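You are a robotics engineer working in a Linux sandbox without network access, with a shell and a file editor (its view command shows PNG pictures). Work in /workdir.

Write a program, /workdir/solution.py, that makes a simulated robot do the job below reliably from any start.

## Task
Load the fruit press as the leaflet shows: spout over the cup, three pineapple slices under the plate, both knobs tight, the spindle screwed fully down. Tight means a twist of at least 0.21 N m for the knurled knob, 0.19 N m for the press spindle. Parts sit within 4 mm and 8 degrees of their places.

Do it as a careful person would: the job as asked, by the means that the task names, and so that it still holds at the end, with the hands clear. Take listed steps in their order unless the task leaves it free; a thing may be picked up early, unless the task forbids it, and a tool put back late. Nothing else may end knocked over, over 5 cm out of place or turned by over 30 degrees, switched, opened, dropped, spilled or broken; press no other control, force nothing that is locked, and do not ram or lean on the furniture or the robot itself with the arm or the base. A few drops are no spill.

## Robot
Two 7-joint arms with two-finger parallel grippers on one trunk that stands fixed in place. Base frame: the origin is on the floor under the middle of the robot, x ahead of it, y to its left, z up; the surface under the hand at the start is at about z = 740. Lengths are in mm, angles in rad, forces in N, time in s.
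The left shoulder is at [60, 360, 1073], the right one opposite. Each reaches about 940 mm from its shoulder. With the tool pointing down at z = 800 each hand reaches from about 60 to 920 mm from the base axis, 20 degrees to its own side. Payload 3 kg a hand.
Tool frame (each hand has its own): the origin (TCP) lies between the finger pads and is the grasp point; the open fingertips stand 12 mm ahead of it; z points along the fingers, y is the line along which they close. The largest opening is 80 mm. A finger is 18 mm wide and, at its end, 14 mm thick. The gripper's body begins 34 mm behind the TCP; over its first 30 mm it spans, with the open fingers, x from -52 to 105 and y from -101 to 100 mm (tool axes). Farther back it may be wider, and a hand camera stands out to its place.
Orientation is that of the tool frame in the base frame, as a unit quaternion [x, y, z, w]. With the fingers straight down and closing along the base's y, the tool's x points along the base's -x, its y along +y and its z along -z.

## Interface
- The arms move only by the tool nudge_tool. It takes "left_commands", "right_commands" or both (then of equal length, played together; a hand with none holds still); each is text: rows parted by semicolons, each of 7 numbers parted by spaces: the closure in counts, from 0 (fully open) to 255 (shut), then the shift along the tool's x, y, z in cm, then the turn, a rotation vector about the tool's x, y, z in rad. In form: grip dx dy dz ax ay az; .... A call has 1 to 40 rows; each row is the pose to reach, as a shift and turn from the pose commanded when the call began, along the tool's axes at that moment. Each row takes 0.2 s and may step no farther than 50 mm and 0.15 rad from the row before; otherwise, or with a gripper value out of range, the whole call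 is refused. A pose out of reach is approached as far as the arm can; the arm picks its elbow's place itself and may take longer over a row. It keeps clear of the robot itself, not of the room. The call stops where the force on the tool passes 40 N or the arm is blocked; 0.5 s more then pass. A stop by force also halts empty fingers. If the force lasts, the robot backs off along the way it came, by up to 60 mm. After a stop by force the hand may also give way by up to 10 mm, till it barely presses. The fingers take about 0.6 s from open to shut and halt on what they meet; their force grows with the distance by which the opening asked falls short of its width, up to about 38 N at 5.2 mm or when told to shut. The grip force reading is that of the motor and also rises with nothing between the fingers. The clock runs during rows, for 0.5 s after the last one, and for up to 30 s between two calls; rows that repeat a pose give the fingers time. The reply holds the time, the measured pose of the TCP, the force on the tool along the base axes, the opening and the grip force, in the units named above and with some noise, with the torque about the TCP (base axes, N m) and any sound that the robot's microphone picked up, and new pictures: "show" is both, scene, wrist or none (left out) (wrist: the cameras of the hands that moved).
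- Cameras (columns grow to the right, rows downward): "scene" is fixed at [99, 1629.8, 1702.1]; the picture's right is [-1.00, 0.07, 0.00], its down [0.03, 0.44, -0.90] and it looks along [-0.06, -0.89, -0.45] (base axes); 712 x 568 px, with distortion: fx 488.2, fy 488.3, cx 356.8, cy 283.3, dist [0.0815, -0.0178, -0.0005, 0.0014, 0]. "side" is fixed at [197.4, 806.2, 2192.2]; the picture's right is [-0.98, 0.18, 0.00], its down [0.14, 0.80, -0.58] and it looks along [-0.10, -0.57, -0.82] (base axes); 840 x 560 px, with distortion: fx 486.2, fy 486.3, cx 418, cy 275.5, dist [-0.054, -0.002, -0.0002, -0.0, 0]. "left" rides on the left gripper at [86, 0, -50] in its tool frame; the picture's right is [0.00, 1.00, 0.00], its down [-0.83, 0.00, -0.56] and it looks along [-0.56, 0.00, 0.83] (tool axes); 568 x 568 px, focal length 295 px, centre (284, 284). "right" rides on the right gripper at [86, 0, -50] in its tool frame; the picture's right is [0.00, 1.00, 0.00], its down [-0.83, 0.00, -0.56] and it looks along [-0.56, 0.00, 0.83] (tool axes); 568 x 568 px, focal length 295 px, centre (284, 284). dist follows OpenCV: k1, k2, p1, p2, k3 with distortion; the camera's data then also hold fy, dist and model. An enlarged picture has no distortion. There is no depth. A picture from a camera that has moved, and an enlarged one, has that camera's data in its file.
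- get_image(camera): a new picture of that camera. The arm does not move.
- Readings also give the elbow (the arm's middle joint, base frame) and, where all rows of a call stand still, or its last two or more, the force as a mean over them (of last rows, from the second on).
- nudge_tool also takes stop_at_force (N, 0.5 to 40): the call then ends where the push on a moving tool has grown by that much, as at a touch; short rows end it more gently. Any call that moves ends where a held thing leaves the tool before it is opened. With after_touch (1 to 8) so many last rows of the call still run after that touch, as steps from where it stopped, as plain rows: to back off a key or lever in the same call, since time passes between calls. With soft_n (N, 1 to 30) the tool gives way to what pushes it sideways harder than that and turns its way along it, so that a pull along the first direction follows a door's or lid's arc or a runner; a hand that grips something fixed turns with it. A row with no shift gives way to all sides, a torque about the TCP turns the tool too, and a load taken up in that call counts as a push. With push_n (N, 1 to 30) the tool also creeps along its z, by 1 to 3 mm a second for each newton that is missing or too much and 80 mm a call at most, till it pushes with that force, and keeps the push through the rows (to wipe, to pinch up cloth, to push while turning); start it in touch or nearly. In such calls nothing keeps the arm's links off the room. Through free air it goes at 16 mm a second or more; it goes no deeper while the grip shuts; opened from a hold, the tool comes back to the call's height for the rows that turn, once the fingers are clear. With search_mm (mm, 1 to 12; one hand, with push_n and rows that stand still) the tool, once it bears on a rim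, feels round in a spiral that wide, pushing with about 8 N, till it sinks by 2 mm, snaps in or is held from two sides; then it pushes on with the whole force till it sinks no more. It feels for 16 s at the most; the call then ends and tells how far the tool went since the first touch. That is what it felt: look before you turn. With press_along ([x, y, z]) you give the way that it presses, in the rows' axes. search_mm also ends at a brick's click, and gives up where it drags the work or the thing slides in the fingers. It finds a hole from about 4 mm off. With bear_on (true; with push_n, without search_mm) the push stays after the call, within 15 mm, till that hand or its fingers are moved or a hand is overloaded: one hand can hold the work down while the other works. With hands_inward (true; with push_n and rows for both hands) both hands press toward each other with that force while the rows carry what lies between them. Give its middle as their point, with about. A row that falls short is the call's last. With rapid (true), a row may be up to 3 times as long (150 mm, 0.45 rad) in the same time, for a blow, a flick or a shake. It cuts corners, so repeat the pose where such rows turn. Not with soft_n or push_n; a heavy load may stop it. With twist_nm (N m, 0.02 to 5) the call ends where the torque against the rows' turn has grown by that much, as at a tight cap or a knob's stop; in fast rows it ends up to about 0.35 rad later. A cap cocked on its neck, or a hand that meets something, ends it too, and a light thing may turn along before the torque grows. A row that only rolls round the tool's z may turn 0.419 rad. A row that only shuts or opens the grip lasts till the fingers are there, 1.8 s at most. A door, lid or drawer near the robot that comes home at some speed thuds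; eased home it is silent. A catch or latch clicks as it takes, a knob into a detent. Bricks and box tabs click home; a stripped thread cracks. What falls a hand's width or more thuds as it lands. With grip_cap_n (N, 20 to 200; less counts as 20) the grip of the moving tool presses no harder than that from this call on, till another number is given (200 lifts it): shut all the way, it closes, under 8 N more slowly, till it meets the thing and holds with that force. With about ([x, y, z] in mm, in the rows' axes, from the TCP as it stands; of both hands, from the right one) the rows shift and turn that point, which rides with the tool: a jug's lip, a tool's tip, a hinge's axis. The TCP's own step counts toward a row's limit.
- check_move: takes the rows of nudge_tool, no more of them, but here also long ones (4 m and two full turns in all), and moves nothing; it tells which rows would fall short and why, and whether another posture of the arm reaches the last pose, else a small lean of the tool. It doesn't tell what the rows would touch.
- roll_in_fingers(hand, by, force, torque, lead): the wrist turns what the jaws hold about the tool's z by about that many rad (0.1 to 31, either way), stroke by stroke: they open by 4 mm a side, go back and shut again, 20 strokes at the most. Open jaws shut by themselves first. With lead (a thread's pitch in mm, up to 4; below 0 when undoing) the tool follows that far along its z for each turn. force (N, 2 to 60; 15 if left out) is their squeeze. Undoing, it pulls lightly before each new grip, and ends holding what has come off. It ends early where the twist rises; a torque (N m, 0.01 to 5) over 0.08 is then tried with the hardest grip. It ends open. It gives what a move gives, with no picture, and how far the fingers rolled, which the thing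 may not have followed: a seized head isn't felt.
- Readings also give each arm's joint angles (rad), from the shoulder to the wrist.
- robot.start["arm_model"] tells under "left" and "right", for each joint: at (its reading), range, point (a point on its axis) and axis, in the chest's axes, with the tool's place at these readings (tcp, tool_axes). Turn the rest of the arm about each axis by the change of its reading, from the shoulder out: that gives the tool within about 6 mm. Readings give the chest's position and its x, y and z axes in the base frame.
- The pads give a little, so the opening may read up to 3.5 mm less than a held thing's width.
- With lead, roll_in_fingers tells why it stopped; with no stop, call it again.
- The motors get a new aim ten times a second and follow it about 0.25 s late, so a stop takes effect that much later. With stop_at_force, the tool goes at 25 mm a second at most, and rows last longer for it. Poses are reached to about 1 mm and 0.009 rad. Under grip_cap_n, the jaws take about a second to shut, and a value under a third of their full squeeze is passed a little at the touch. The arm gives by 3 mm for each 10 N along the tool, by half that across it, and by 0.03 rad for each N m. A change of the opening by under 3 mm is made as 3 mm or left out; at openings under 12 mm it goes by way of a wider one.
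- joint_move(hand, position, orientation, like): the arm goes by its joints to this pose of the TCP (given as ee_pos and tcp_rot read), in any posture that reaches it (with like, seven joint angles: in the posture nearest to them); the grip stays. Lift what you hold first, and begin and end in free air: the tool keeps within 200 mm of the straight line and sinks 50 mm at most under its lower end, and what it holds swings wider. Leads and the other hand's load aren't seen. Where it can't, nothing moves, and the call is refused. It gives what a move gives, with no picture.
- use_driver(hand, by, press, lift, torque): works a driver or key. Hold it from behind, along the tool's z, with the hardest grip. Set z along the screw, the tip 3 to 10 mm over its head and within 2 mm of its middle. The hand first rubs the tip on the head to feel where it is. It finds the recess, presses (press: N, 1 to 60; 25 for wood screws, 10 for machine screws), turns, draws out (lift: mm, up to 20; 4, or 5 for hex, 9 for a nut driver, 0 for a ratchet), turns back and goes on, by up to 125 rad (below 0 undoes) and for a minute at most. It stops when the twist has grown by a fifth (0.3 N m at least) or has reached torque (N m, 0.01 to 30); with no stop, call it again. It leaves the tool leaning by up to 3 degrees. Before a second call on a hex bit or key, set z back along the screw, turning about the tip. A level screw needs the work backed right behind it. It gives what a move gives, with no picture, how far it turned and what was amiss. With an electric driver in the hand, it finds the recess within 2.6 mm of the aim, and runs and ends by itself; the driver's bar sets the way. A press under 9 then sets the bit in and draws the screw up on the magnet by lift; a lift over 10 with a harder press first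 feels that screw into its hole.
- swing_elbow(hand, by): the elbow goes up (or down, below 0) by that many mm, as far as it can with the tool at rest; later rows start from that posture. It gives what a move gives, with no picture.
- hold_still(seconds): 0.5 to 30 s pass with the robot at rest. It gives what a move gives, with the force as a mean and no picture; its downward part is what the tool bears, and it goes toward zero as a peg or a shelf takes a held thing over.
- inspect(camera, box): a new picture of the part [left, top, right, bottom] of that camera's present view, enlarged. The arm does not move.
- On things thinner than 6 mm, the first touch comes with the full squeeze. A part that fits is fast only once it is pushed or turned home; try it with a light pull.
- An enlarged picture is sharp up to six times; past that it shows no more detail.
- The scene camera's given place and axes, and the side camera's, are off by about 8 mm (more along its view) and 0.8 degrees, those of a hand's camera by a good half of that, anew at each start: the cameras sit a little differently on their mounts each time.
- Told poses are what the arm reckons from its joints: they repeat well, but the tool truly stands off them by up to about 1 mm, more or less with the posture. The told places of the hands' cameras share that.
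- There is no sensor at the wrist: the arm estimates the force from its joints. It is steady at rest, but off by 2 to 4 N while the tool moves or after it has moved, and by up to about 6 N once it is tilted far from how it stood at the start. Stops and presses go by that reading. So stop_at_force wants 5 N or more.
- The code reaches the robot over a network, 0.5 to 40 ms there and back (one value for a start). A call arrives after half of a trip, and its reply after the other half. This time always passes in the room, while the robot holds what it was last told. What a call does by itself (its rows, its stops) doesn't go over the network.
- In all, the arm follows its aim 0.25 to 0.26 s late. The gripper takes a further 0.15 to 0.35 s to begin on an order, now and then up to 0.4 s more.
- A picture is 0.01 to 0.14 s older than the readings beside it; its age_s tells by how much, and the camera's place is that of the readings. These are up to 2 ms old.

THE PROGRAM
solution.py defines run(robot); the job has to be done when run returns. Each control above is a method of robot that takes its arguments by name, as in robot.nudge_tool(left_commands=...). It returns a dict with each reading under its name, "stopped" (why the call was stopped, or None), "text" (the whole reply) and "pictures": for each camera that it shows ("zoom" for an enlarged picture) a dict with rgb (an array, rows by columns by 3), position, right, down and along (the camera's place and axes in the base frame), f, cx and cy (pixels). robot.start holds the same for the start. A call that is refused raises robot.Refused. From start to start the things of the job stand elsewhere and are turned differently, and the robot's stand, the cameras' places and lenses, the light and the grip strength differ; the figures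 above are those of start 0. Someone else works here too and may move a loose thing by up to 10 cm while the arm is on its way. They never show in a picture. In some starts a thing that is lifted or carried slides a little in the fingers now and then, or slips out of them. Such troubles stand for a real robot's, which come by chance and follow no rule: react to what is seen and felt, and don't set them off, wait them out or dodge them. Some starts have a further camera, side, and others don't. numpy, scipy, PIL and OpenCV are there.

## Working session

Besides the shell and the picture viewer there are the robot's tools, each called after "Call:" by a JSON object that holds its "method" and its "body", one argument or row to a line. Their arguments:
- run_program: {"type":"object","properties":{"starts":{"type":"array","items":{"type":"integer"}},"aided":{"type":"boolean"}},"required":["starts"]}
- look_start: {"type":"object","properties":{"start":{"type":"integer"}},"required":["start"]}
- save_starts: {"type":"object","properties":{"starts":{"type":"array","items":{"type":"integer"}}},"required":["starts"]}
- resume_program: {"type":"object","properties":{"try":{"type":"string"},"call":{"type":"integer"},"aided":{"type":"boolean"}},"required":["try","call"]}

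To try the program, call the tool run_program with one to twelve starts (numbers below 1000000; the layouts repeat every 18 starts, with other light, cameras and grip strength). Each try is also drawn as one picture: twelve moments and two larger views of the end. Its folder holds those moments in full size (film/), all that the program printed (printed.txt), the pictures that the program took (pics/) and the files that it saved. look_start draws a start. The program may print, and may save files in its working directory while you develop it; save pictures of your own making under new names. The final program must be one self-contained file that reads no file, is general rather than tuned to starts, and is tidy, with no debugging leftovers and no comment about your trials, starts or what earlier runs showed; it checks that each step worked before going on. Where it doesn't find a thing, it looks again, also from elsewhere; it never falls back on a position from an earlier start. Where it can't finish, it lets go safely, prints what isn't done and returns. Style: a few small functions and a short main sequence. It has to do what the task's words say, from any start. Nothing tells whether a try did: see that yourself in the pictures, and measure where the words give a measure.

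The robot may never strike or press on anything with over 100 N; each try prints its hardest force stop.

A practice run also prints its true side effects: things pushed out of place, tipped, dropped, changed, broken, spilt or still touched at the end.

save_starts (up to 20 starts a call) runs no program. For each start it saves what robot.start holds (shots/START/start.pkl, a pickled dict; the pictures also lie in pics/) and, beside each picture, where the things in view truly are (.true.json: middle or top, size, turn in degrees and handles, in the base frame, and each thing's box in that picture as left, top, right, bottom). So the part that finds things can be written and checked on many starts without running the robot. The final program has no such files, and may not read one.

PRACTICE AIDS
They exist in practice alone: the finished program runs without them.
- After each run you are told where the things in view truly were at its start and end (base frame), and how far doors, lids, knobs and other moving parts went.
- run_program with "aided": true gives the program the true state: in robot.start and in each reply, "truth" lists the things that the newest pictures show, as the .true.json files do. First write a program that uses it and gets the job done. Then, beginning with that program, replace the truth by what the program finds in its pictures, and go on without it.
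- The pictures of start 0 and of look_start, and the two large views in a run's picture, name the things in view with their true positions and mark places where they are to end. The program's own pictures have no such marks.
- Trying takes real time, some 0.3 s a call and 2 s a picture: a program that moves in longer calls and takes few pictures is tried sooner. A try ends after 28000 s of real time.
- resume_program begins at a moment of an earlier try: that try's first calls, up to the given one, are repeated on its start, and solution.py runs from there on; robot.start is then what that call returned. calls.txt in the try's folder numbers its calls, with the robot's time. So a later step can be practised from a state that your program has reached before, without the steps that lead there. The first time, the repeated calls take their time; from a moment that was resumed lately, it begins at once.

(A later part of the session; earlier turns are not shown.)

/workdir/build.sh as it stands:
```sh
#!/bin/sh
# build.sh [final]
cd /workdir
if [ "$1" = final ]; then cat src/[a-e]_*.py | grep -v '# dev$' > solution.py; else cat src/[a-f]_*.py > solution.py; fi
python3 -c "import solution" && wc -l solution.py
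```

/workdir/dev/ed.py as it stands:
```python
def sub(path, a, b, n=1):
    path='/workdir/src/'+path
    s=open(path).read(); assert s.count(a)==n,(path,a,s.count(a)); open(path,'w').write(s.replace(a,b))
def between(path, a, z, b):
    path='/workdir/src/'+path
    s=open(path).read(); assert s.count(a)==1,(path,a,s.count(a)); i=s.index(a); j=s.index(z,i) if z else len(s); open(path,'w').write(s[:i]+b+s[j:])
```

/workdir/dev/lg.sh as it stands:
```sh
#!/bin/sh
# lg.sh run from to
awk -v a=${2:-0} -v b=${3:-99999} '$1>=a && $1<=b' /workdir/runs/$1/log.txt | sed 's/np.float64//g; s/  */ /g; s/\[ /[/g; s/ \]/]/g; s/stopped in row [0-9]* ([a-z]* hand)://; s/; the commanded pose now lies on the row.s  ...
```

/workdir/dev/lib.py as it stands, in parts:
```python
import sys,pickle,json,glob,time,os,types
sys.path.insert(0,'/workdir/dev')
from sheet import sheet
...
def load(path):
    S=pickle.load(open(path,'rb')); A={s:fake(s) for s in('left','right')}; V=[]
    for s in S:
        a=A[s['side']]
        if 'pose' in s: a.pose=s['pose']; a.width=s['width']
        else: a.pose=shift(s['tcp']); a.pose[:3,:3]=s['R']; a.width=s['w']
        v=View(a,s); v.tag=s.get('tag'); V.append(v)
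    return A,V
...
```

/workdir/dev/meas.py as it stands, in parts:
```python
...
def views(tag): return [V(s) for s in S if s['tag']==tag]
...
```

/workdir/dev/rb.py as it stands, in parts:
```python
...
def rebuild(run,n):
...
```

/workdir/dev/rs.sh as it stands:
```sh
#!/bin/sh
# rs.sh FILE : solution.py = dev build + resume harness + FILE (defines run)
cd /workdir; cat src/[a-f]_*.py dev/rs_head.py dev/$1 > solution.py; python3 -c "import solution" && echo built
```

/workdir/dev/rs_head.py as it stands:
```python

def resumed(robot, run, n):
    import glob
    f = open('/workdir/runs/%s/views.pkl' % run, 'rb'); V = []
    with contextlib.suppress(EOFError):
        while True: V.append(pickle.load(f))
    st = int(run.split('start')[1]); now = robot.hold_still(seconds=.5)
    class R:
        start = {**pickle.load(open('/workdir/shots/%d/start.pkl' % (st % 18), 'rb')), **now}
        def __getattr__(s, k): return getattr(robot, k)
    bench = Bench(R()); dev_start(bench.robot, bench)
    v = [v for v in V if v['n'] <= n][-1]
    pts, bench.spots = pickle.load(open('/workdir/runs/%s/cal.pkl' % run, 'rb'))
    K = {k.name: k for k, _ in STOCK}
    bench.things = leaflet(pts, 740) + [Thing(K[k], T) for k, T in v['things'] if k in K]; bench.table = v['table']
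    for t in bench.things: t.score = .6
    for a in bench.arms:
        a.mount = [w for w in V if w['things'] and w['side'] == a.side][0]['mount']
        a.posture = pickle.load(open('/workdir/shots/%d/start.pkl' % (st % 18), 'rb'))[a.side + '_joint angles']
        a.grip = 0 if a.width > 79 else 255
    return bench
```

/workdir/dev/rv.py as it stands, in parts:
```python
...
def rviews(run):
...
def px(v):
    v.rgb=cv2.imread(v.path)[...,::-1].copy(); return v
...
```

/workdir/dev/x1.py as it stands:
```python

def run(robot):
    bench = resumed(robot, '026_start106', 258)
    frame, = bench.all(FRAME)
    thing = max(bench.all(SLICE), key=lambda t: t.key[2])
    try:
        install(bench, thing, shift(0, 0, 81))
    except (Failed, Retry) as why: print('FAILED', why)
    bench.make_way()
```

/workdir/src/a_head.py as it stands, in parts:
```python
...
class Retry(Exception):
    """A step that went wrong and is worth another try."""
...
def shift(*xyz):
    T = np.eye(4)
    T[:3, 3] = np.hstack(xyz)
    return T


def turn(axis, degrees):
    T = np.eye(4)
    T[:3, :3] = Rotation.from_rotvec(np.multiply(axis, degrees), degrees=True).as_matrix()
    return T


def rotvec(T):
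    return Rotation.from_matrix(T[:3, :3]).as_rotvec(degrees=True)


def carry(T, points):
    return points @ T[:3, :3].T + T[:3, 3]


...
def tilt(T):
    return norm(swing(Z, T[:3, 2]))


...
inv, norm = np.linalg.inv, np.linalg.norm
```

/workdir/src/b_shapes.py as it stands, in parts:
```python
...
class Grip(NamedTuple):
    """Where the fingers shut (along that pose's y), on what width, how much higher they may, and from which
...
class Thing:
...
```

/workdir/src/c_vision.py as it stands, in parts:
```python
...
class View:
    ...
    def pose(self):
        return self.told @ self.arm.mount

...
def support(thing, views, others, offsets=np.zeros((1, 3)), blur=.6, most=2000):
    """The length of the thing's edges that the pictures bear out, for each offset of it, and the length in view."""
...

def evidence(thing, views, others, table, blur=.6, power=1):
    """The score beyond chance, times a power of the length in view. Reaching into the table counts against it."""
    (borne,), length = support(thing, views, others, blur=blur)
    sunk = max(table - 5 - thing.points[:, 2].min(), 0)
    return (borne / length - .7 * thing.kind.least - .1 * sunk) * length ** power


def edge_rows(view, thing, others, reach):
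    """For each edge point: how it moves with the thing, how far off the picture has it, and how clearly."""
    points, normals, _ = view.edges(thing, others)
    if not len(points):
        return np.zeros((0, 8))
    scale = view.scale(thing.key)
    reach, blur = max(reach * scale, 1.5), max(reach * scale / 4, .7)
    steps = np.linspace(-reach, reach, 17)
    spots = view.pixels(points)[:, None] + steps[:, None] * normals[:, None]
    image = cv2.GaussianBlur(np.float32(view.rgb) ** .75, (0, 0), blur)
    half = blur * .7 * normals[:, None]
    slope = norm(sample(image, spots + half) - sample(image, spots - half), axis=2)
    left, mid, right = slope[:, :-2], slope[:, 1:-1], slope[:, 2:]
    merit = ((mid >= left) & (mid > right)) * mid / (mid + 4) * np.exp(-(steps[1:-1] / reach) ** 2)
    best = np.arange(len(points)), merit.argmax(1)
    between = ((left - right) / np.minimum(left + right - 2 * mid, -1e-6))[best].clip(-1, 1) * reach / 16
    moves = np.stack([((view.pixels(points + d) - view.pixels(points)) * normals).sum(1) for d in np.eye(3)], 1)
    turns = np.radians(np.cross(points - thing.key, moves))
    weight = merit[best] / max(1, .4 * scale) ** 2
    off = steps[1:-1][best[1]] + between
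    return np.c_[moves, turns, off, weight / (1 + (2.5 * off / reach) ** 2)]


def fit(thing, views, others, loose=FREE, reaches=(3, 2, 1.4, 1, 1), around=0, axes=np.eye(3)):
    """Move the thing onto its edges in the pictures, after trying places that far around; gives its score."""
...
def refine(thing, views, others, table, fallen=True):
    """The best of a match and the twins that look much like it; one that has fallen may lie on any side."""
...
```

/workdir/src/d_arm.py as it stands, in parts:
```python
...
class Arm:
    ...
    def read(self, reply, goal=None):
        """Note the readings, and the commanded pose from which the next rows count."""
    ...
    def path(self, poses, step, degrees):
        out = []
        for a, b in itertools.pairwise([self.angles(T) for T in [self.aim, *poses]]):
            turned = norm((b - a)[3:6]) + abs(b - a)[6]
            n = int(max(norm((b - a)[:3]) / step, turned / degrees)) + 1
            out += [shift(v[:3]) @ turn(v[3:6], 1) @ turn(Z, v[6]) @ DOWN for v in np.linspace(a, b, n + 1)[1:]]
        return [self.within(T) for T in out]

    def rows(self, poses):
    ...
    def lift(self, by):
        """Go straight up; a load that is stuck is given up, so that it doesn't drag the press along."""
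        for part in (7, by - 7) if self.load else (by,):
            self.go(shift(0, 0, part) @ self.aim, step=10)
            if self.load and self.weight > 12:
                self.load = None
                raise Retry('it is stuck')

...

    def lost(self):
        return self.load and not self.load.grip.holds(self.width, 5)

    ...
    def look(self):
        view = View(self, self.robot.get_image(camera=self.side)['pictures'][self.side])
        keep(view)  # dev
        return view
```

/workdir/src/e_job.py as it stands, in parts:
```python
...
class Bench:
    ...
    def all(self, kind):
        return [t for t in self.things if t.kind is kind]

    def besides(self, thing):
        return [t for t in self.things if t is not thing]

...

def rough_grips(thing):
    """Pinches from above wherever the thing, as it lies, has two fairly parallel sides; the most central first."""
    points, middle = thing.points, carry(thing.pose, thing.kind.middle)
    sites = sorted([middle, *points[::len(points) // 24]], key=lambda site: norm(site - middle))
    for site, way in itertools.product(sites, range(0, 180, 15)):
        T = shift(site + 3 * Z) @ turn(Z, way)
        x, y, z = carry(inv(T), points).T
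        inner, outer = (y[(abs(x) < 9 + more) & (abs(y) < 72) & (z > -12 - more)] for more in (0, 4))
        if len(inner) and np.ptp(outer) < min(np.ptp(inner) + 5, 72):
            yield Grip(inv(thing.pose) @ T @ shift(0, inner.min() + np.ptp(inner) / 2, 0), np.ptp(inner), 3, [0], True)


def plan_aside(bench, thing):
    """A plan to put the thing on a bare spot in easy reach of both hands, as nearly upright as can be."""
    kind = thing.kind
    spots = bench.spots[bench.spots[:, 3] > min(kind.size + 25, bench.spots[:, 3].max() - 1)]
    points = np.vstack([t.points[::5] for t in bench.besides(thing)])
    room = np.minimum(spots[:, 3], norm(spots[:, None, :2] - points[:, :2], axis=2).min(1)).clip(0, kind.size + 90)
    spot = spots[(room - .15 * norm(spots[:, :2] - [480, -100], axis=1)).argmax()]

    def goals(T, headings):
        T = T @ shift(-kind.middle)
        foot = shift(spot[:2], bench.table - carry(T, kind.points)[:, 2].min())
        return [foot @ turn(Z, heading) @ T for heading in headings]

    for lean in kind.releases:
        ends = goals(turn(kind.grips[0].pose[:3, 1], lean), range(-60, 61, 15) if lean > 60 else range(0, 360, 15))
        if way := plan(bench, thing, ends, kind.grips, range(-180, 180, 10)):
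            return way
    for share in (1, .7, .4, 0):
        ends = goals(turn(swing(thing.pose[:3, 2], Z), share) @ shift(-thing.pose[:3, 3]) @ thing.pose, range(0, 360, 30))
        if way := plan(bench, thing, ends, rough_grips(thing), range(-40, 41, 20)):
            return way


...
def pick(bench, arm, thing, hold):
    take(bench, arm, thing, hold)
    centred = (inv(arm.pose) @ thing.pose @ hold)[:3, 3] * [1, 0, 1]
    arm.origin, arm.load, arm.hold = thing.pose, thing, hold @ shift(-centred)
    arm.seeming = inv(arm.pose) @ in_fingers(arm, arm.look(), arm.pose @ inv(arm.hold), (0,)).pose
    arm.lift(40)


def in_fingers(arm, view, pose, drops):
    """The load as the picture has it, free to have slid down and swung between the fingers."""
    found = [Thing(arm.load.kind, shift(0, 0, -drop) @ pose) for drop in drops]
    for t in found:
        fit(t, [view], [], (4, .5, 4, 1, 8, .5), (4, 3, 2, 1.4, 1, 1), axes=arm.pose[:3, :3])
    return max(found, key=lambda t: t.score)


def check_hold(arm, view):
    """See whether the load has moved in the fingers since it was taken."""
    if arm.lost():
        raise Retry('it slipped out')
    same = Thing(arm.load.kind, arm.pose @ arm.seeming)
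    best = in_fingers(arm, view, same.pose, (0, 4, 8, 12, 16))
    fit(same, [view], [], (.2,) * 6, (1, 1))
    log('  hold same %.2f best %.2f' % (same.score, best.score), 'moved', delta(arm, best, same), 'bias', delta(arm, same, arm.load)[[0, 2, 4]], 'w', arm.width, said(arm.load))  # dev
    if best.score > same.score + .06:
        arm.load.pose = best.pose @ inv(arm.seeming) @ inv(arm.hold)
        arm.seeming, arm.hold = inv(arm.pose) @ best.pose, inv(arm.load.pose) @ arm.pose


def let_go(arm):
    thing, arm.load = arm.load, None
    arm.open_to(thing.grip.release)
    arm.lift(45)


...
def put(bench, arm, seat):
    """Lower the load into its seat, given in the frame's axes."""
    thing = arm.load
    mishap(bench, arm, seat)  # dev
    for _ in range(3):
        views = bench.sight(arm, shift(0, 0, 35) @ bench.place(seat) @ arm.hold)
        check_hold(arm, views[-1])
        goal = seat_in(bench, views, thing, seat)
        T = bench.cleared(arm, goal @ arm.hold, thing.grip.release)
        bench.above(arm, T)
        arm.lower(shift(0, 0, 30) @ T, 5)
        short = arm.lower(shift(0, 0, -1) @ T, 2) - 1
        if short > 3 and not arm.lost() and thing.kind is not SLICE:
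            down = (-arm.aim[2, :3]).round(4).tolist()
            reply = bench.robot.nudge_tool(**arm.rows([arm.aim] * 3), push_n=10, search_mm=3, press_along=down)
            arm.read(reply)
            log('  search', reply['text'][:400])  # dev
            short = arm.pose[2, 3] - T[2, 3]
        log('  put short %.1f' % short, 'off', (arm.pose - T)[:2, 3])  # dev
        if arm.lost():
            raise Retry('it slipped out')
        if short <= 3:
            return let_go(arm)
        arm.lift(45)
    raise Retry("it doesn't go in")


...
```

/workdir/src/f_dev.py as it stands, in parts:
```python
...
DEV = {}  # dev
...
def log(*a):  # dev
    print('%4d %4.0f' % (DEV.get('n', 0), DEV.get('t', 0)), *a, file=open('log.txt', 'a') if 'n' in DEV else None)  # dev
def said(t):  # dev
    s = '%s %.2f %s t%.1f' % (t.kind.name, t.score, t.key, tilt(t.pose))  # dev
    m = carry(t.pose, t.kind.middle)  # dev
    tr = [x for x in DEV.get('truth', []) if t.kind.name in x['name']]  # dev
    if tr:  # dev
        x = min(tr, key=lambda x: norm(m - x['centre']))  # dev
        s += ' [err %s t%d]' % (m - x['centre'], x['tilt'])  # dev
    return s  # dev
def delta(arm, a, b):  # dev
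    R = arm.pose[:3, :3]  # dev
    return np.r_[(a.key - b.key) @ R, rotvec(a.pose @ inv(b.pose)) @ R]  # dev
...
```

```bash
cd /workdir && W=200 dev/lg.sh 027_start106; cut -c1-170 runs/027_start106/trace.txt | sed -n 8,20p
cat > dev/x2.py <<'E'

def run(robot):
    bench = resumed(robot, '026_start104', 538)
    arm = bench.arms[1]
    arm.look(); arm.lift(45); arm.look()
E
dev/rs.sh x2.py
```

```text
 0 0 INSTALL slice
 6 404 track frame 0.64 [753. -54.9 795.6] t0.1 [err [0.3 -0.6 -1.2] t0] moved [-0. -0.3 -0.1] scores [0.64]
 6 404 track slice 0.43 [752.9 -51.9 837.1] t0.0 [err [-0.1 4.1 16.9] t0] moved [-0.1 3. 0.] scores [0.31, 0.43]
 6 404 guess slice 0.46 [756.6 -56. 885.] t8.5 [err [-2.3 -5.4 26.9] t73]
 6 404 guess slice 0.25 [754.8 -52.2 835.1] t2.8 [err [2. 3.4 14.9] t0]
 6 404 guess slice 0.71 [766.1 -44.6 846.9] t106.6 [err [0.3 0. -0.8] t73]
 12 423 track slice 0.70 [766.1 -44.1 847.1] t106.2 [err [0.3 0.5 -0.6] t73] moved [0. 0.5 0.2] scores [0.7]
 12 423 seat slice [-0.2 1.5 14.6] 73.8
 25 452 track frame 0.64 [752.9 -54.9 795.4] t0.1 [err [0.2 -0.6 -1.3] t0] moved [-0.1 -0. -0.1] scores [0.64]
 25 452 track slice 0.77 [752. -56.9 836.9] t0.0 [err [1. 0.1 -0.3] t0] moved [-0.9 -2. -0.] scores [0.75, 0.77]
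 25 452 seat slice [2. -0.9 -0.] 0.0
17 right [762.2 -46.7 849.6   0.    0.    0.   63.2] [0.51, 0.984, -0.141, 1.124, 0.136, 1.04, -0.742] 0.0 [-0.1, -0.4, 2.1] miss 0.7
18 right [761.7 -46.9 919.2   0.    0.    0.   63.2] [0.508, 0.888, -0.141, 1.114, 0.12, 1.148, -0.735] 0.0 [0.6, -0.6, -0.9] miss 0.2
20 right [761.6 -46.9 919.1   0.    0.    0.   63.2] [0.508, 0.888, -0.141, 1.112, 0.12, 1.148, -0.735] 79.5 [0.6, -0.6, -0.9] miss 0.3
21 right [699.  -23.6 940.3 -17.4 -30.3   0.  150.1] [0.773, 0.585, -0.248, 1.698, -0.66, 0.691, -1.559] 79.5 [1.4, -0.1, 1.4] miss 0.5
24 right [736.7 -45.7 949.3  -4.9  -8.8   0.  149.9] [0.457, 0.686, 0.009, 1.407, -0.183, 0.958, -2.053] 79.5 [0.6, -0.5, -0.9] miss 0.4
26 right [ 399.2 -449.5 1079.7    0.    -0.3    0.     0. ] [0.005, -0.651, -0.241, 2.644, -0.159, 1.134, -0.119] 79.5 [0.5, -0.3, 1.5] miss 1.0
built
```

Call:
{"method": "resume_program", "body": {
  "try": "026_start104",
  "call": 543,
  "aided": true
}}

```text
start 104: the program ran to its end; ended at 834 s after 4 calls; force stops 0; side effects: press knob0 is still touched; picture: runs/028_start104/film.png
truly, at the start (base frame, mm): fruit press frame middle [674.0, -93.0, 829.0], turned -97.0 degrees; juice cup middle [698.0, 266.0, 764.0], turned -91.0 degrees; spouted juice pan middle [717.0, 117.0, 755.0], turned -91.0 degrees; perforated sleeve middle [757.0, 224.0, 779.0], turned -91.0 degrees; pineapple slice middle [596.0, 274.0, 752.0], turned 137.0 degrees; pineapple slice middle [414.0, 132.0, 748.0], turned 151.0 degrees; pineapple slice middle [607.0, 92.0, 752.0], turned 9.0 degrees; press plate middle [507.0, -454.0, 751.0], turned 169.0 degrees; press crossbar middle [656.0, -354.0, 770.0], turned -91.0 degrees; knurled knob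 middle [717.0, -274.0, 759.0], turned -94.0 degrees; knurled knob middle [629.0, -522.0, 749.0], turned 73.0 degrees; press spindle middle [602.0, -257.0, 766.0], turned 50.0 degrees; red press tray middle [681.0, 176.0, 745.0], turned -91.0 degrees; press parts board middle [656.0, -354.0, 765.0], turned -91.0 degrees; fruit press leaflet middle [906.0, -210.0, 873.0], turned -90.0 degrees
truly, at the end (base frame, mm): fruit press frame middle [674.0, -93.0, 829.0], turned -97.0 degrees; juice cup middle [613.0, -84.0, 772.0], turned -80.0 degrees; spouted juice pan middle [689.0, -95.0, 807.0], turned -97.0 degrees; perforated sleeve middle [704.0, -96.0, 835.0], turned -126.0 degrees; pineapple slice middle [704.0, -96.0, 846.0], turned 130.0 degrees; pineapple slice middle [706.0, -97.0, 829.0], turned 130.0 degrees; pineapple slice middle [703.0, -96.0, 812.0], turned 5.0 degrees; press plate middle [705.0, -96.0, 866.0], turned -158.0 degrees; press crossbar middle [704.0, -97.0, 902.0], turned -97.0 degrees; knurled knob middle [714.0, -27.0, 966.0], turned -93.0 degrees; knurled knob middle [629.0, -522.0, 749.0], turned 73.0 degrees; press spindle middle [650.0, -231.0, 762.0], turned 63.0 degrees; fruit press leaflet middle [907.0, -210.0, 873.0], turned -90.0 degrees; red press tray middle [681.0, 176.0, 745.0], turned -91.0 degrees; press parts board middle [667.0, -358.0, 765.0], turned -109.0 degrees
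```

```bash
cd /workdir; ls runs/028_start104/pics; python3 - <<'E'
import pickle,glob,cv2,numpy as np
f=open('runs/028_start104/views.pkl','rb')
for i in range(2):
    v=pickle.load(f); print(v['pose'][:3,3],[ (x['centre'],x['tilt']) for x in v['truth'] if 'knob' in x['name']])
P=sorted(glob.glob('runs/028_start104/pics/*right.png'))[-2:]
import sys; sys.path.insert(0,'dev')
Q=sorted(glob.glob('runs/026_start104/pics/*right.png'))
from rv import *
v=[v for v in rviews('026_start104') if v.n==538][0]; px(v)
ims=[v.rgb[...,::-1]]+[cv2.imread(p) for p in P]
cv2.imwrite('pics/o.png',np.hstack([cv2.resize(i[230:500,150:420],None,fx=2,fy=2,interpolation=cv2.INTER_CUBIC) for i in ims]))
E
```

```text
592_right.json
592_right.png
594_right.json
594_right.png
[714.1 -27.6 925.5] [([714.0, -27.0, 922.0], 19), ([629.0, -522.0, 749.0], 180)]
[714.2 -27.3 970.1] [([714.0, -27.0, 966.0], 19), ([629.0, -522.0, 749.0], 180)]
```

View /workdir/pics/o.png

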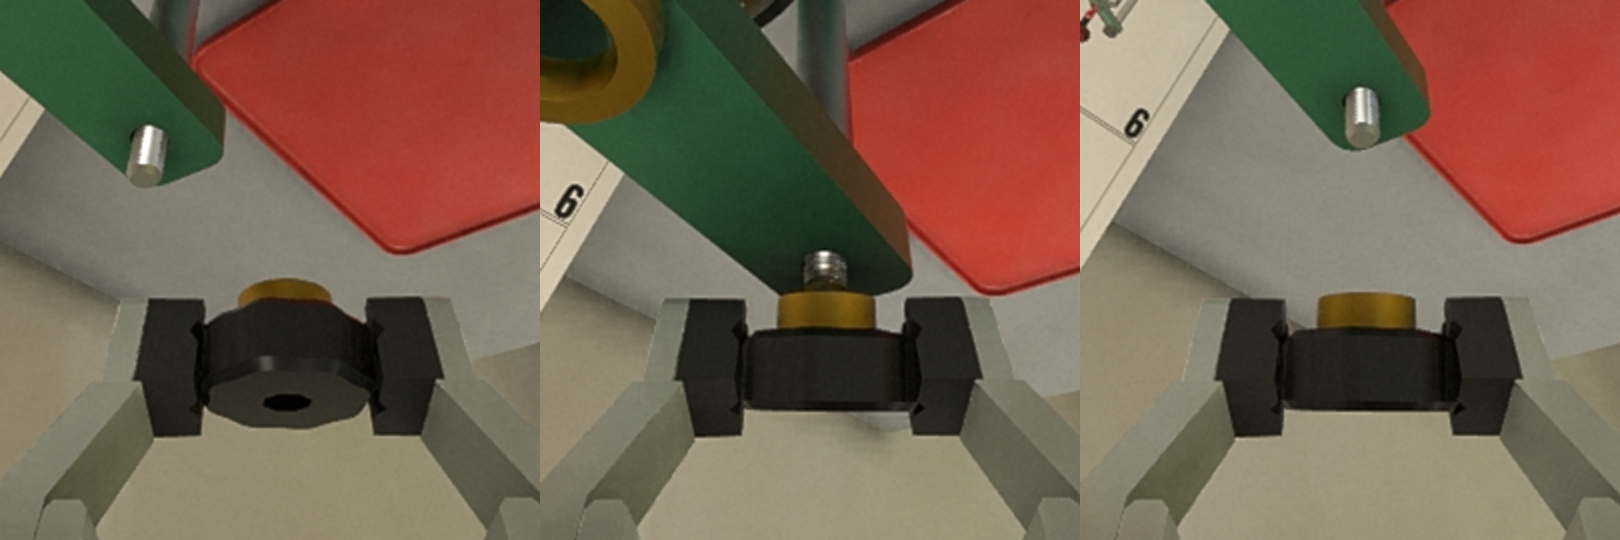

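```bash
cd /workdir && python3 - <<'E'
import sys; sys.path.insert(0,'/workdir/dev')
from ed import *
between('e_job.py','def in_fingers(','def let_go(','''def in_fingers(arm, view, poses):
    """The load as the picture has it, starting from these poses, free to slide and swing between the fingers."""
    found = [Thing(arm.load.kind, pose) for pose in poses]
    for t in found:
        fit(t, [view], [], (4, .5, 4, 1, 8, .5), (4, 3, 2, 1.4, 1, 1), axes=arm.pose[:3, :3])
    return max(found, key=lambda t: t.score)


def check_hold(arm, view):
    """See whether the load has moved in the fingers since it was taken; gives the angle by which it has swung."""
    if arm.lost():
        raise Retry('it slipped out')
    same, before = Thing(arm.load.kind, arm.pose @ arm.seeming), arm.hold
    slid = [shift(0, 0, -drop) @ same.pose for drop in range(0, 17, 4)]
    swung = [arm.pose @ turn(Y, degrees) @ arm.seeming for degrees in (-30, -15, 15, 30)]
    best = in_fingers(arm, view, slid + swung)
    fit(same, [view], [], (.2,) * 6, (1, 1))
    log('  hold same %.2f best %.2f' % (same.score, best.score), 'moved', delta(arm, best, same), 'bias', delta(arm, same, arm.load)[[0, 2, 4]], 'w', arm.width, said(arm.load))  # dev
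    if best.score > same.score + .06:
        arm.load.pose = best.pose @ inv(arm.seeming) @ inv(arm.hold)
        arm.seeming, arm.hold = inv(arm.pose) @ best.pose, inv(arm.load.pose) @ arm.pose
    return norm(rotvec(inv(before) @ arm.hold))


''')
sub('e_job.py',"in_fingers(arm, arm.look(), arm.pose @ inv(arm.hold), (0,)).pose","in_fingers(arm, arm.look(), [arm.pose @ inv(arm.hold)]).pose")
E
./build.sh; cd dev; cat rv.py | head -40
```

```text
1509 solution.py
from lib import *
def rviews(run):
    out=[]; f=open(f'/workdir/runs/{run}/views.pkl','rb')
    while True:
        try: d=pickle.load(f)
        except EOFError: break
        v=View.__new__(View); v.arm=fake(d['side']); v.arm.mount=d['mount']; v.f,v.centre,v.told,v.tool,v.width,v.cache=d['f'],d['centre'],d['told'],d['pose'],d['width'],{}
        v.held={}; v.n=d['n']; v.d=d; v.path=f"/workdir/runs/{run}/pics/{d['n']:03d}_{d['side']}.png"
        v.things=[Thing(KINDS[n],p) for n,p in d['things'] if n in KINDS]
        v.load=None
        if d['load'] is not None: n,p=d['things'][d['load']]; v.load=[t for t in v.things if t.pose is p][0]
        out.append(v)
    ps=sorted((p for p in glob.glob(f'/workdir/runs/{run}/pics/*.png') if '/000_' not in p),key=lambda p:int(os.path.basename(p).split('_')[0]))
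    for v,p in zip(out,ps): v.path=p; assert v.d['side'] in p
    return out
def px(v):
    v.rgb=cv2.imread(v.path)[...,::-1].copy(); return v
def grid_im(ims,cols,path='/workdir/pics/o.png'):
    while len(ims)%cols: ims.append(ims[0]*0)
    cv2.imwrite(path,np.vstack([np.hstack(ims[i:i+cols]) for i in range(0,len(ims),cols)])[...,::-1])
if __name__=='__main__':
    V={v.n:v for v in rviews(sys.argv[1])}; ims=[]
    for n in sys.argv[2:]:
        v=px(V[max(k for k in V if k<=int(n))]); im=overlay(v,v.things,dot=8); cv2.putText(im,str(v.n),(5,20),0,.7,(255,255,0),2); ims.append(im)
    grid_im(ims,min(len(ims),3))
```

```bash
cd /workdir/dev && cat > t26.py <<'E'
from rv import *
import solution, types
solution.log=lambda *a:None
def case(first,view):
    load=Thing(first.load.kind,first.load.pose); load.grip=load.kind.grips[0]
    arm=types.SimpleNamespace(load=load,pose=first.tool,hold=inv(load.pose)@first.tool,lost=lambda:False,width=0)
    t=in_fingers(arm,px(first),[load.pose]); arm.seeming=inv(arm.pose)@t.pose
    arm.pose=view.tool; load.pose=arm.pose@inv(arm.hold); px(view)
    same=Thing(load.kind,arm.pose@arm.seeming)
    a=in_fingers(arm,view,[shift(0,0,-d)@same.pose for d in range(0,17,4)])
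    b=in_fingers(arm,view,[arm.pose@turn(Y,d)@arm.seeming for d in (-30,-15,15,30)])
    fit(same,[view],[],(.2,)*6,(1,1))
    return t.score,same.score,a.score,delta(arm,a,same)[[0,2,4]],b.score,delta(arm,b,same)[[0,2,4]]
if sys.argv[1]=='k':
    V=rviews('026_start104'); first=[v for v in V if v.load and 527<v.n<536][0]
    for v in rviews('028_start104'): print(case(first,v))
else:
  for run in sys.argv[1:]:
    V=rviews(run); n=0
    for i,v in enumerate(V):
        if v.load and not V[i-1].load and i+2<len(V) and V[i+2].load:
            r=case(v,V[i+2]); n+=1
            if r[4]>max(r[1]+.06,r[2]) and (abs(r[5]-r[3]).max()>1.5) or r[1]<.6*r[0]: print(run,v.n,v.load.kind.name,'first %.2f same %.2f slid %.2f %s swung %.2f %s'%r,flush=True)
    print(run,n,flush=True)
E
export OMP_NUM_THREADS=1; python3 t26.py k; (python3 t26.py 026_start10{0,1,2,3,4,5,7} > /tmp/a.txt 2>&1 & python3 t26.py 023_start{25,48,52,53,54,55,56} > /tmp/b.txt 2>&1; wait); cat /tmp/a.txt /tmp/b.txt
```

```text
(np.float64(0.6094507897830035), np.float64(0.1359890022178164), np.float64(0.40966651007594435), array([-1.8,  0.6,  9.1]), np.float64(0.774410909941802), array([-0.6,  1.1, 26.1]))
(np.float64(0.6094507897830035), np.float64(0.11186369827234122), np.float64(0.42317145166137576), array([-2.3,  0.9,  8.3]), np.float64(0.7562424948619083), array([-1.2, -0.3, 13.5]))
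026_start100 281 slice first 0.76 same 0.09 slid 0.67 [-0.6  4.6 -0.2] swung 0.35 [-0.8  2.7  7.7]
026_start100 11
026_start101 11
026_start102 11
026_start103 111 pan first 0.55 same 0.11 slid 0.40 [2.8 6.7 0.5] swung 0.36 [ 3.6 16.8 14.1]
026_start103 11
026_start104 9
026_start105 594 crossbar first 0.70 same 0.19 slid 0.70 [-0.1  4.1 -0.1] swung 0.23 [ -1.4  10.4 -15.2]
026_start105 11
026_start107 11
023_start25 11
023_start48 11
023_start52 110 pan first 0.38 same 0.20 slid 0.29 [ 0.8  4.8 -0. ] swung 0.22 [21.  24.5 29.5]
023_start52 285 slice first 0.74 same 0.44 slid 0.65 [-0.4 -0.8  2.2] swung 0.29 [-1.9  2.8 10.7]
023_start52 11
023_start53 195 slice first 0.69 same 0.06 slid 0.54 [0.4 4.3 2.7] swung 0.28 [  3.2  -3.9 -12.2]
023_start53 286 slice first 0.75 same 0.31 slid 0.58 [-0.2  2.3  2.9] swung 0.36 [ 2.7 -3.4 -9.2]
023_start53 392 crossbar first 0.69 same 0.36 slid 0.70 [0.1 2.4 0.2] swung 0.39 [ 0.3  4.9 -6.8]
023_start53 11
023_start54 123 pan first 0.33 same 0.36 slid 0.50 [-2.6  0.9  0. ] swung 0.57 [ 9.  15.6 16.2]
023_start54 11
023_start55 114 pan first 0.56 same 0.18 slid 0.46 [-2.5  4.6  1.1] swung 0.28 [11.5 33.1 29.9]
023_start55 328 plate first 0.63 same 0.25 slid 0.64 [0.2 2.7 1.3] swung 0.48 [  0.6  -2.2 -10. ]
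023_start55 11
023_start56 305 slice first 0.73 same 0.15 slid 0.67 [1.1 5.8 3.4] swung 0.26 [-1.9  2.7 14.1]
023_start56 11
```

```bash
cd /workdir && python3 - <<'E'
import sys; sys.path.insert(0,'/workdir/dev')
from ed import *
between('e_job.py','def in_fingers(','def let_go(','''def in_fingers(arm, view, pose, drops):
    """The load as the picture has it, free to have slid down and swung between the fingers."""
    found = [Thing(arm.load.kind, shift(0, 0, -drop) @ pose) for drop in drops]
    for t in found:
        fit(t, [view], [], (4, .5, 4, 1, 8, .5), (4, 3, 2, 1.4, 1, 1), axes=arm.pose[:3, :3])
    return max(found, key=lambda t: t.score)


def check_hold(arm, view):
    """Follow the load where it has moved in the fingers; tells whether it has plainly done so."""
    if arm.lost():
        raise Retry('it slipped out')
    same = Thing(arm.load.kind, arm.pose @ arm.seeming)
    best = in_fingers(arm, view, same.pose, (0, 4, 8, 12, 16))
    fit(same, [view], [], (.2,) * 6, (1, 1))
    log('  hold same %.2f best %.2f' % (same.score, best.score), 'moved', delta(arm, best, same), 'bias', delta(arm, same, arm.load)[[0, 2, 4]], 'w', arm.width, said(arm.load))  # dev
    if best.score > same.score + .06:
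        arm.load.pose = best.pose @ inv(arm.seeming) @ inv(arm.hold)
        arm.seeming, arm.hold = inv(arm.pose) @ best.pose, inv(arm.load.pose) @ arm.pose
    return same.score < max(best.score / 2, .15)


''')
sub('e_job.py',"in_fingers(arm, arm.look(), [arm.pose @ inv(arm.hold)]).pose","in_fingers(arm, arm.look(), arm.pose @ inv(arm.hold), (0,)).pose")
sub('e_job.py','''            down = (-arm.aim[2, :3]).round(4).tolist()
            reply = bench.robot.nudge_tool(**arm.rows([arm.aim] * 3), push_n=10, search_mm=3, press_along=down)
            arm.read(reply)
            log('  search', reply['text'][:400])  # dev
            short = arm.pose[2, 3] - T[2, 3]
''','''            arm.feel_round()
            if check_hold(arm, arm.look()):
                raise Retry('it gave way in the fingers')
            short = arm.pose[2, 3] - T[2, 3]
''')
sub('d_arm.py','''    def lost(self):''','''    def feel_round(self):
        """Press the load down and feel round for the way into its seat."""
        down = (-self.aim[2, :3]).round(4).tolist()
        self.read(self.robot.nudge_tool(**self.rows([self.aim] * 3), push_n=10, search_mm=3, press_along=down))
        log('  search', DEV['last']['text'].split('first touch')[-1][:120].replace(chr(10), ' '))  # dev

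    def lost(self):''')
between('e_job.py','def rough_grips(','def plan_aside(','''def rough_grips(bench, thing):
    """Pinches from above wherever the thing, as it lies, has two fairly parallel sides and nothing else would
    come between the fingers; the most central first."""
    points, middle = thing.points, carry(thing.pose, thing.kind.middle)
    others = np.vstack([t.points for t in bench.besides(thing)])
    sites = sorted([middle, *points[::len(points) // 24]], key=lambda site: norm(site - middle))

    def between(T, points, reach, more=0):
        x, y, z = carry(inv(T), points).T
        return y[(abs(x) < 9 + more) & (abs(y) < reach) & (z > -12 - more)]

    for site, way in itertools.product(sites, range(0, 180, 15)):
        T = shift(site + 3 * Z) @ turn(Z, way)
        inner, outer = between(T, points, 72), between(T, points, 72, 4)
        if len(inner) and np.ptp(outer) < min(np.ptp(inner) + 5, 72):
            T, width = T @ shift(0, inner.min() + np.ptp(inner) / 2, 0), np.ptp(inner)
            if not len(between(T, others, width / 2 + 8, -2)):
                yield Grip(inv(thing.pose) @ T, width, 3, [0], True)


''')
sub('e_job.py',"rough_grips(thing), range","rough_grips(bench, thing), range")
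E
./build.sh; n=$(grep "RETRY" runs/026_start107/log.txt | head -1 | awk '{print $1}'); W=170 dev/lg.sh 026_start107 $((n-22)) $((n+40)); echo; W=150 dev/lg.sh 026_start105 60 330 | grep -v "track frame" | head -60
```

```text
1520 solution.py
 177 269 track frame 0.68 [731.2 -141.4 796.1] t0.0 [err [0.5 -0.3 -0.7] t0] moved [-0.2 -0.1 0.1] scores [0.68]
 177 269 track sleeve 0.87 [731.4 -142. 835.1] t0.0 [err [-0.6 -0. 0.1] t0] moved [0.3 -0.7 0.] scores [0.77, 0.87]
 177 269 seat sleeve [0.6 0.3 0.] 0.0
 177 269 INSTALL slice
 183 278 track slice 0.86 [664.7 30.5 759.9] t2.7 [err [-0.7 -0.4 -0.3] t0] moved [-0.2 -0.6 1.1] scores [0.86]
 183 278 seat slice [-167. -77.9 -60.7] 0.0
 185 278 plan right cost 1.1 room 8 w 54 pick [664.7 30.5 763.4 8.9 -4.6 0. 62.9] put [731.2 -141.3 885.1 8.3 -5.6 0. 56.1] 2
 189 284 sight slice 0.88 [665. 30.5 760.6] t0.0 [err [-0. -0.5 0.4] t0] moved [0.3 -0. 0.7]
 193 297 grip 0.0
 193 297 RETRY slice the fingers missed it
 204 315 track slice 0.08 [664.9 29.1 759.9] t0.4 [err [17.9 -86.9 -0.3] t0] moved [-0.1 -1.4 -0.7] scores [0.08]
 204 315 guess slice 0.89 [752.3 55.2 761.] t1.4 [err [-0.5 0.2 0.8] t0]
 210 321 track slice 0.88 [753.2 55.2 760.2] t0.8 [err [0.3 0.1 0.] t0] moved [0.8 -0. -0.8] scores [0.88]
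 210 321 seat slice [-197.6 8.7 -60.3] 0.0
 216 327 track slice 0.91 [647.1 117.1 760.5] t1.8 [err [-0.2 1.1 0.3] t0] moved [0.4 0.5 1.5] scores [0.91]
 219 333 plan right cost 5.6 room 8 w 54 pick [753.2 55.2 763.7 13.7 -14.5 0. 43.4] put [731.2 -141.3 886. 16.6 -11.1 0. 56.1] 2
 223 339 sight slice 0.85 [753. 54.4 760.7] t0.0 [err [0. -0.6 0.5] t0] moved [-0.1 -0.8 0.4]
 227 348 grip 53.8

 66 107 plan left cost 0.4 room 8 w 49.7 pick [657.2 420. 775.1 0. 0. 0. -45.3] put [556.1 -6.2 788.7 0. 0. 0. -23.7] 16
 70 111 sight cup 0.83 [657.4 420.1 759.1] t0.0 [err [-0.6 0.1 -0.8] t0] moved [0.3 0.1 -0.]
 74 119 grip 50.0
 80 126 stop left  the held thing left the tool; the commanded pose is now the measured one [543.5 -35. 904.3] of [543.4 -35.6 903.2] w 40.2
 80 126 RETRY cup  the held thing left the tool; the commanded pose is now the measured one
 90 139 track cup 0.19 [542.3 -35.7 887.2] t1.3 [err [6.3 16.3 112.4] t11] moved [-1. -0.8 -1.1] scores [0.19]
 90 139 guess cup 0.78 [534.9 -54.7 773.4] t2.3 [err [-1.1 -2.7 -1.4] t11]
 97 157 track cup 0.82 [534.9 -53.2 774.7] t4.6 [err [-1.1 -1.2 -0.1] t11] moved [0. 1.5 1.3] scores [0.82]
 97 157 seat cup [44.4 -26.2 2.1] 4.6
 104 169 track slice 0.90 [558.8 173.5 759.5] t0.4 [err [-0.3 0.5 -0.7] t0] moved [-0.1 0.5 2.7] scores [0.9]
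 111 180 track knob 0.83 [537.8 -194.4 761.9] t1.7 [err [-0.1 0.6 -0.6] t0] moved [-0.1 -0. 3.8] scores [0.83, 0.83]
 124 188 plan right cost 0.3 room 8 w 49.7 pick [534.7 -54.5 790.7 4.6 -0.9 0. 78.6] put [556.1 -6.2 788.7 0. 0. 0. 36.3] 23
 128 193 sight cup 0.82 [534.9 -53.4 774.2] t4.7 [err [-1.1 -1.4 -0.6] t11] moved [-0. -0.2 -0.5]
 132 205 grip 50.8
 136 209 stop right  the held thing left the tool; the commanded pose is now the measured one [535.8 -54.8 903.6] of [574.8 -32.2 903.2] w 0.0
 136 209 RETRY cup  the held thing left the tool; the commanded pose is now the measured one
 146 224 track cup 0.02 [536.4 -54.2 887.8] t4.5 [err [6.4 55.8 122.9] t86] moved [0.2 -1. -0.2] scores [0.02]
 146 224 guess cup 0.80 [529.6 -109.3 764.8] t84.2 [err [-0.4 0.6 -0.2] t86]
 152 236 track cup 0.65 [530. -109.2 764.3] t97.3 [err [-0. 0.9 -0.7] t86] moved [0.4 0.1 -0.4] scores [0.65]
 152 236 guess cup 0.68 [556.4 -7. 770.6] t1.7 [err [26.4 103. 5.8] t86]
 158 241 track cup 0.39 [556.8 -4.6 771.3] t0.0 [err [26.8 105.4 6.5] t86] moved [0.8 2.9 2.2] scores [0.36, 0.39]
 158 241 guess cup 0.69 [556.3 -6.9 769.7] t1.8 [err [26.3 103.1 4.8] t86]
 158 241 guess cup 0.70 [529.6 -107.4 767.6] t99.5 [err [-0.3 2.7 2.5] t86]
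 164 277 guess cup 0.76 [528.9 -108.8 766.5] t84.4 [err [-1.2 1. 1.5] t86]
 164 277 guess cup 0.66 [536.2 76. 766.] t86.3 [err [6.3 185.8 1.] t86]
 170 291 track cup 0.18 [532.5 79.5 766.9] t80.9 [err [2.6 189.4 2.] t86] moved [-3.7 3.6 0.9] scores [0.18]
 170 291 guess cup 0.74 [528.7 -108.8 768.2] t104.0 [err [-1.3 1.3 3.2] t86]
 170 291 guess cup 0.64 [548.9 -0.2 777.8] t150.9 [err [19. 109.8 12.6] t86]
 178 335 track cup 0.41 [551.7 -3.2 773.1] t150.8 [err [21.8 106.8 7.9] t86] moved [2.8 -3. -4.7] scores [0.41]
 224 401 guess cup 0.82 [529.9 -109.7 763.1] t85.8 [err [-0.1 0.2 -1.9] t86]
 224 401 guess cup 0.49 [515.7 -707.7 764.4] t89.7 [err [-14.1 -597.8 -0.6] t86]
 224 401 guess cup 0.82 [529.9 -109.7 762.7] t85.7 [err [-0.1 0.2 -2.3] t86]
 224 401 guess cup 0.50 [550.1 -2.6 775.6] t162.6 [err [20.2 107.4 10.5] t86]
 224 401 seat cup [99.2 -36.8 -7.] 97.3
 231 442 track slice 0.90 [558.7 173.5 759.8] t0.7 [err [-0.4 0.4 -0.4] t0] moved [-0.1 -0.1 0.2] scores [0.9]
 238 453 track knob 0.81 [537.7 -194.2 761.8] t1.5 [err [-0.3 0.7 -0.7] t0] moved [-0.1 0.2 -0.1] scores [0.81, 0.81]
 238 453 no plan
 241 459 plan left cost 15.5 room 5 w 49.7 pick [533.1 -93.7 767. -26.8 5.5 0. -101.6] put [377.7 -54. 776.6 60.6 -35. 0. -120.] 5
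 245 466 sight cup 0.54 [530.3 -107.3 766.7] t97.3 [err [0.3 2.9 1.7] t86] moved [0.3 2. 2.4]
 249 478 grip 46.5
 254 486 hold same 0.19 best 0.31 moved [-9.1 -0.1 5.5 0. -1.2 0.] bias [1.1 -0.2 0.] w 46.5 cup 0.65 [380. -50.4 847.1] t0.1 [err [-1. -2.4 1.2] t177
 258 503 unwind left [0.824, -1.061, -0.88, 2.588, -0.742, 1.442, 0.405]
 259 505 unwound [-0.297, -0.627, 0.035, 2.641, 0.024, 1.126, -0.279]
 265 512 track cup 0.53 [380.8 -43.4 759.1] t2.3 [err [-1.2 -3.4 -0.7] t180] moved [0.9 6.8 -1.8] scores [0.53]
 265 512 guess cup 0.81 [380.7 -39.3 756.8] t177.2 [err [-1.3 0.7 -3.4] t180]
 271 521 track cup 0.75 [380.9 -39.8 757.2] t179.9 [err [-1.1 0.2 -3.] t180] moved [0.2 -0.5 0.4] scores [0.75]
 271 521 seat cup [13.8 -177.3 -14.2] 179.9
 271 521 no plan
 271 521 no plan
 271 521 no plan
 282 528 plan left cost 14.9 room 3 w 47.5 pick [380.9 -39.7 764.5 55.6 -22.2 0. -111.8] put [376.2 -43.5 765.5 -28.6 -16.5 0. -60.] 2
 286 537 sight cup 0.83 [380.6 -38.7 754.9] t179.9 [err [-1.4 1.3 -5.3] t180] moved [-0.3 1. -2.3]
 290 546 grip 47.6
 295 554 hold same 0.69 best 0.70 moved [-0.5 0.1 0.3 0.1 0.1 0.] bias [1. -0.6 0.1] w 47.6 cup 0.75 [379.8 -50.5 852.7] t87.2 [err [2.9 -3.6 -0.3] t8
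 299 570 unwind left [-2.187, 1.18, 2.204, 2.56, -0.838, 1.555, 0.497]
 300 575 unwound [-0.295, -0.628, 0.033, 2.641, 0.021, 1.126, -0.274]
 307 590 track cup 0.84 [378.8 -44.8 762.4] t85.4 [err [-0.1 1.1 -1.6] t86] moved [-0.9 5.3 -3.5] scores [0.84]
 307 590 seat cup [18.6 -180. -8.9] 85.4
 310 595 plan left cost 11.0 room 8 w 49.7 pick [386.9 -58.5 763.7 39.1 23.2 0. -59.3] put [555.7 -6.6 787.3 -16.1 -36.6 0. -23.7] 9
 314 602 sight cup 0.83 [379.6 -45.3 762.9] t85.4 [err [0.7 0.6 -1.1] t86] moved [0.8 -0.5 0.5]
```

```bash
cd /workdir && python3 - <<'E'
import sys; sys.path.insert(0,'/workdir/dev')
from ed import *
between('c_vision.py','def evidence(','def edge_rows(','''def evidence(thing, views, others, table, blur=.6, power=1):
    """The score beyond chance, times a power of the length in view. It counts against a pose that it reaches
    into the table, and a little that the thing doesn't rest at that tilt by itself."""
    (borne,), length = support(thing, views, others, blur=blur)
    sunk = max(table - 5 - thing.points[:, 2].min(), 0)
    odd = np.clip(abs(np.subtract(thing.kind.rests, tilt(thing.pose))).min() - 3, 0, 6)
    return (borne / length - .7 * thing.kind.least - .1 * sunk - .015 * odd) * length ** power


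''')
E
./build.sh; cd dev; cat > t27.py <<'E'
from rb import *
for run,ns,name in [('026_start105',(147,152),'cup'),('025_start61',(281,287),'cup'),('025_start61',(306,314),'cup'),('026_start105',(259,265),'cup'),('025_start60',(583,590),'plate'),('025_start62',(784,789),'knob')]:
    b,V=rebuild(run,ns[1]); vs=[px(v) for v in V if ns[0]<=v.n<=ns[1]]; DEV['truth']=vs[-1].d['truth']
    t=min(b.all(KINDS[name]),key=lambda t:norm(t.key-vs[-1].tool[:3,3]*[1,1,0]-740*Z)); o=b.besides(t); s=said(t)
    f=Thing(t.kind,t.pose); fit(f,vs,o,around=5); r=refine(f,vs,o,b.table)
    print(run,len(vs),s,'->',said(r))
E
OMP_NUM_THREADS=1 python3 t27.py
```

```text
1522 solution.py
026_start105 2 cup 0.00 [ 529.6 -109.3  764.8] t84.2 [err [-0.4  0.6 -0.2] t86] -> cup 0.72 [ 529.5 -109.3  763. ] t85.7 [err [-0.5  0.5 -2. ] t86]
025_start61 2 cup 0.00 [ 390.4 -120.8  766.6] t87.3 [err [ 3.5 -4.7  1.6] t86] -> cup 0.74 [ 388.2 -115.4  766.5] t97.8 [err [1.1 0.5 1.5] t86]
025_start61 2 cup 0.00 [ 386.8 -117.8  766.6] t97.8 [err [-1.2 -2.   1.6] t86] -> cup 0.74 [ 389.  -116.1  767.4] t98.4 [err [ 0.9 -0.3  2.3] t86]
026_start105 2 cup 0.00 [379.9 -50.2 760.9] t0.4 [err [ -2.1 -10.2   1. ] t180] -> cup 0.75 [381.2 -40.3 757.8] t178.7 [err [-0.9 -0.3 -2.4] t180]
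025_start60 2 plate 0.00 [ 644.  -170.9  757.8] t173.2 [err [  0.7  -0.5 -10.1] t0] -> plate 0.90 [ 644.3 -169.7  750.9] t179.5 [err [  0.3   0.4 -17.1] t0]
025_start62 2 knob 0.00 [ 564.2 -173.8  755.5] t178.3 [err [  27.3   42.2 -199. ] t0] -> knob 0.58 [ 565.9 -173.5  753.3] t173.0 [err [  28.6   42.7 -201.2] t0]
```

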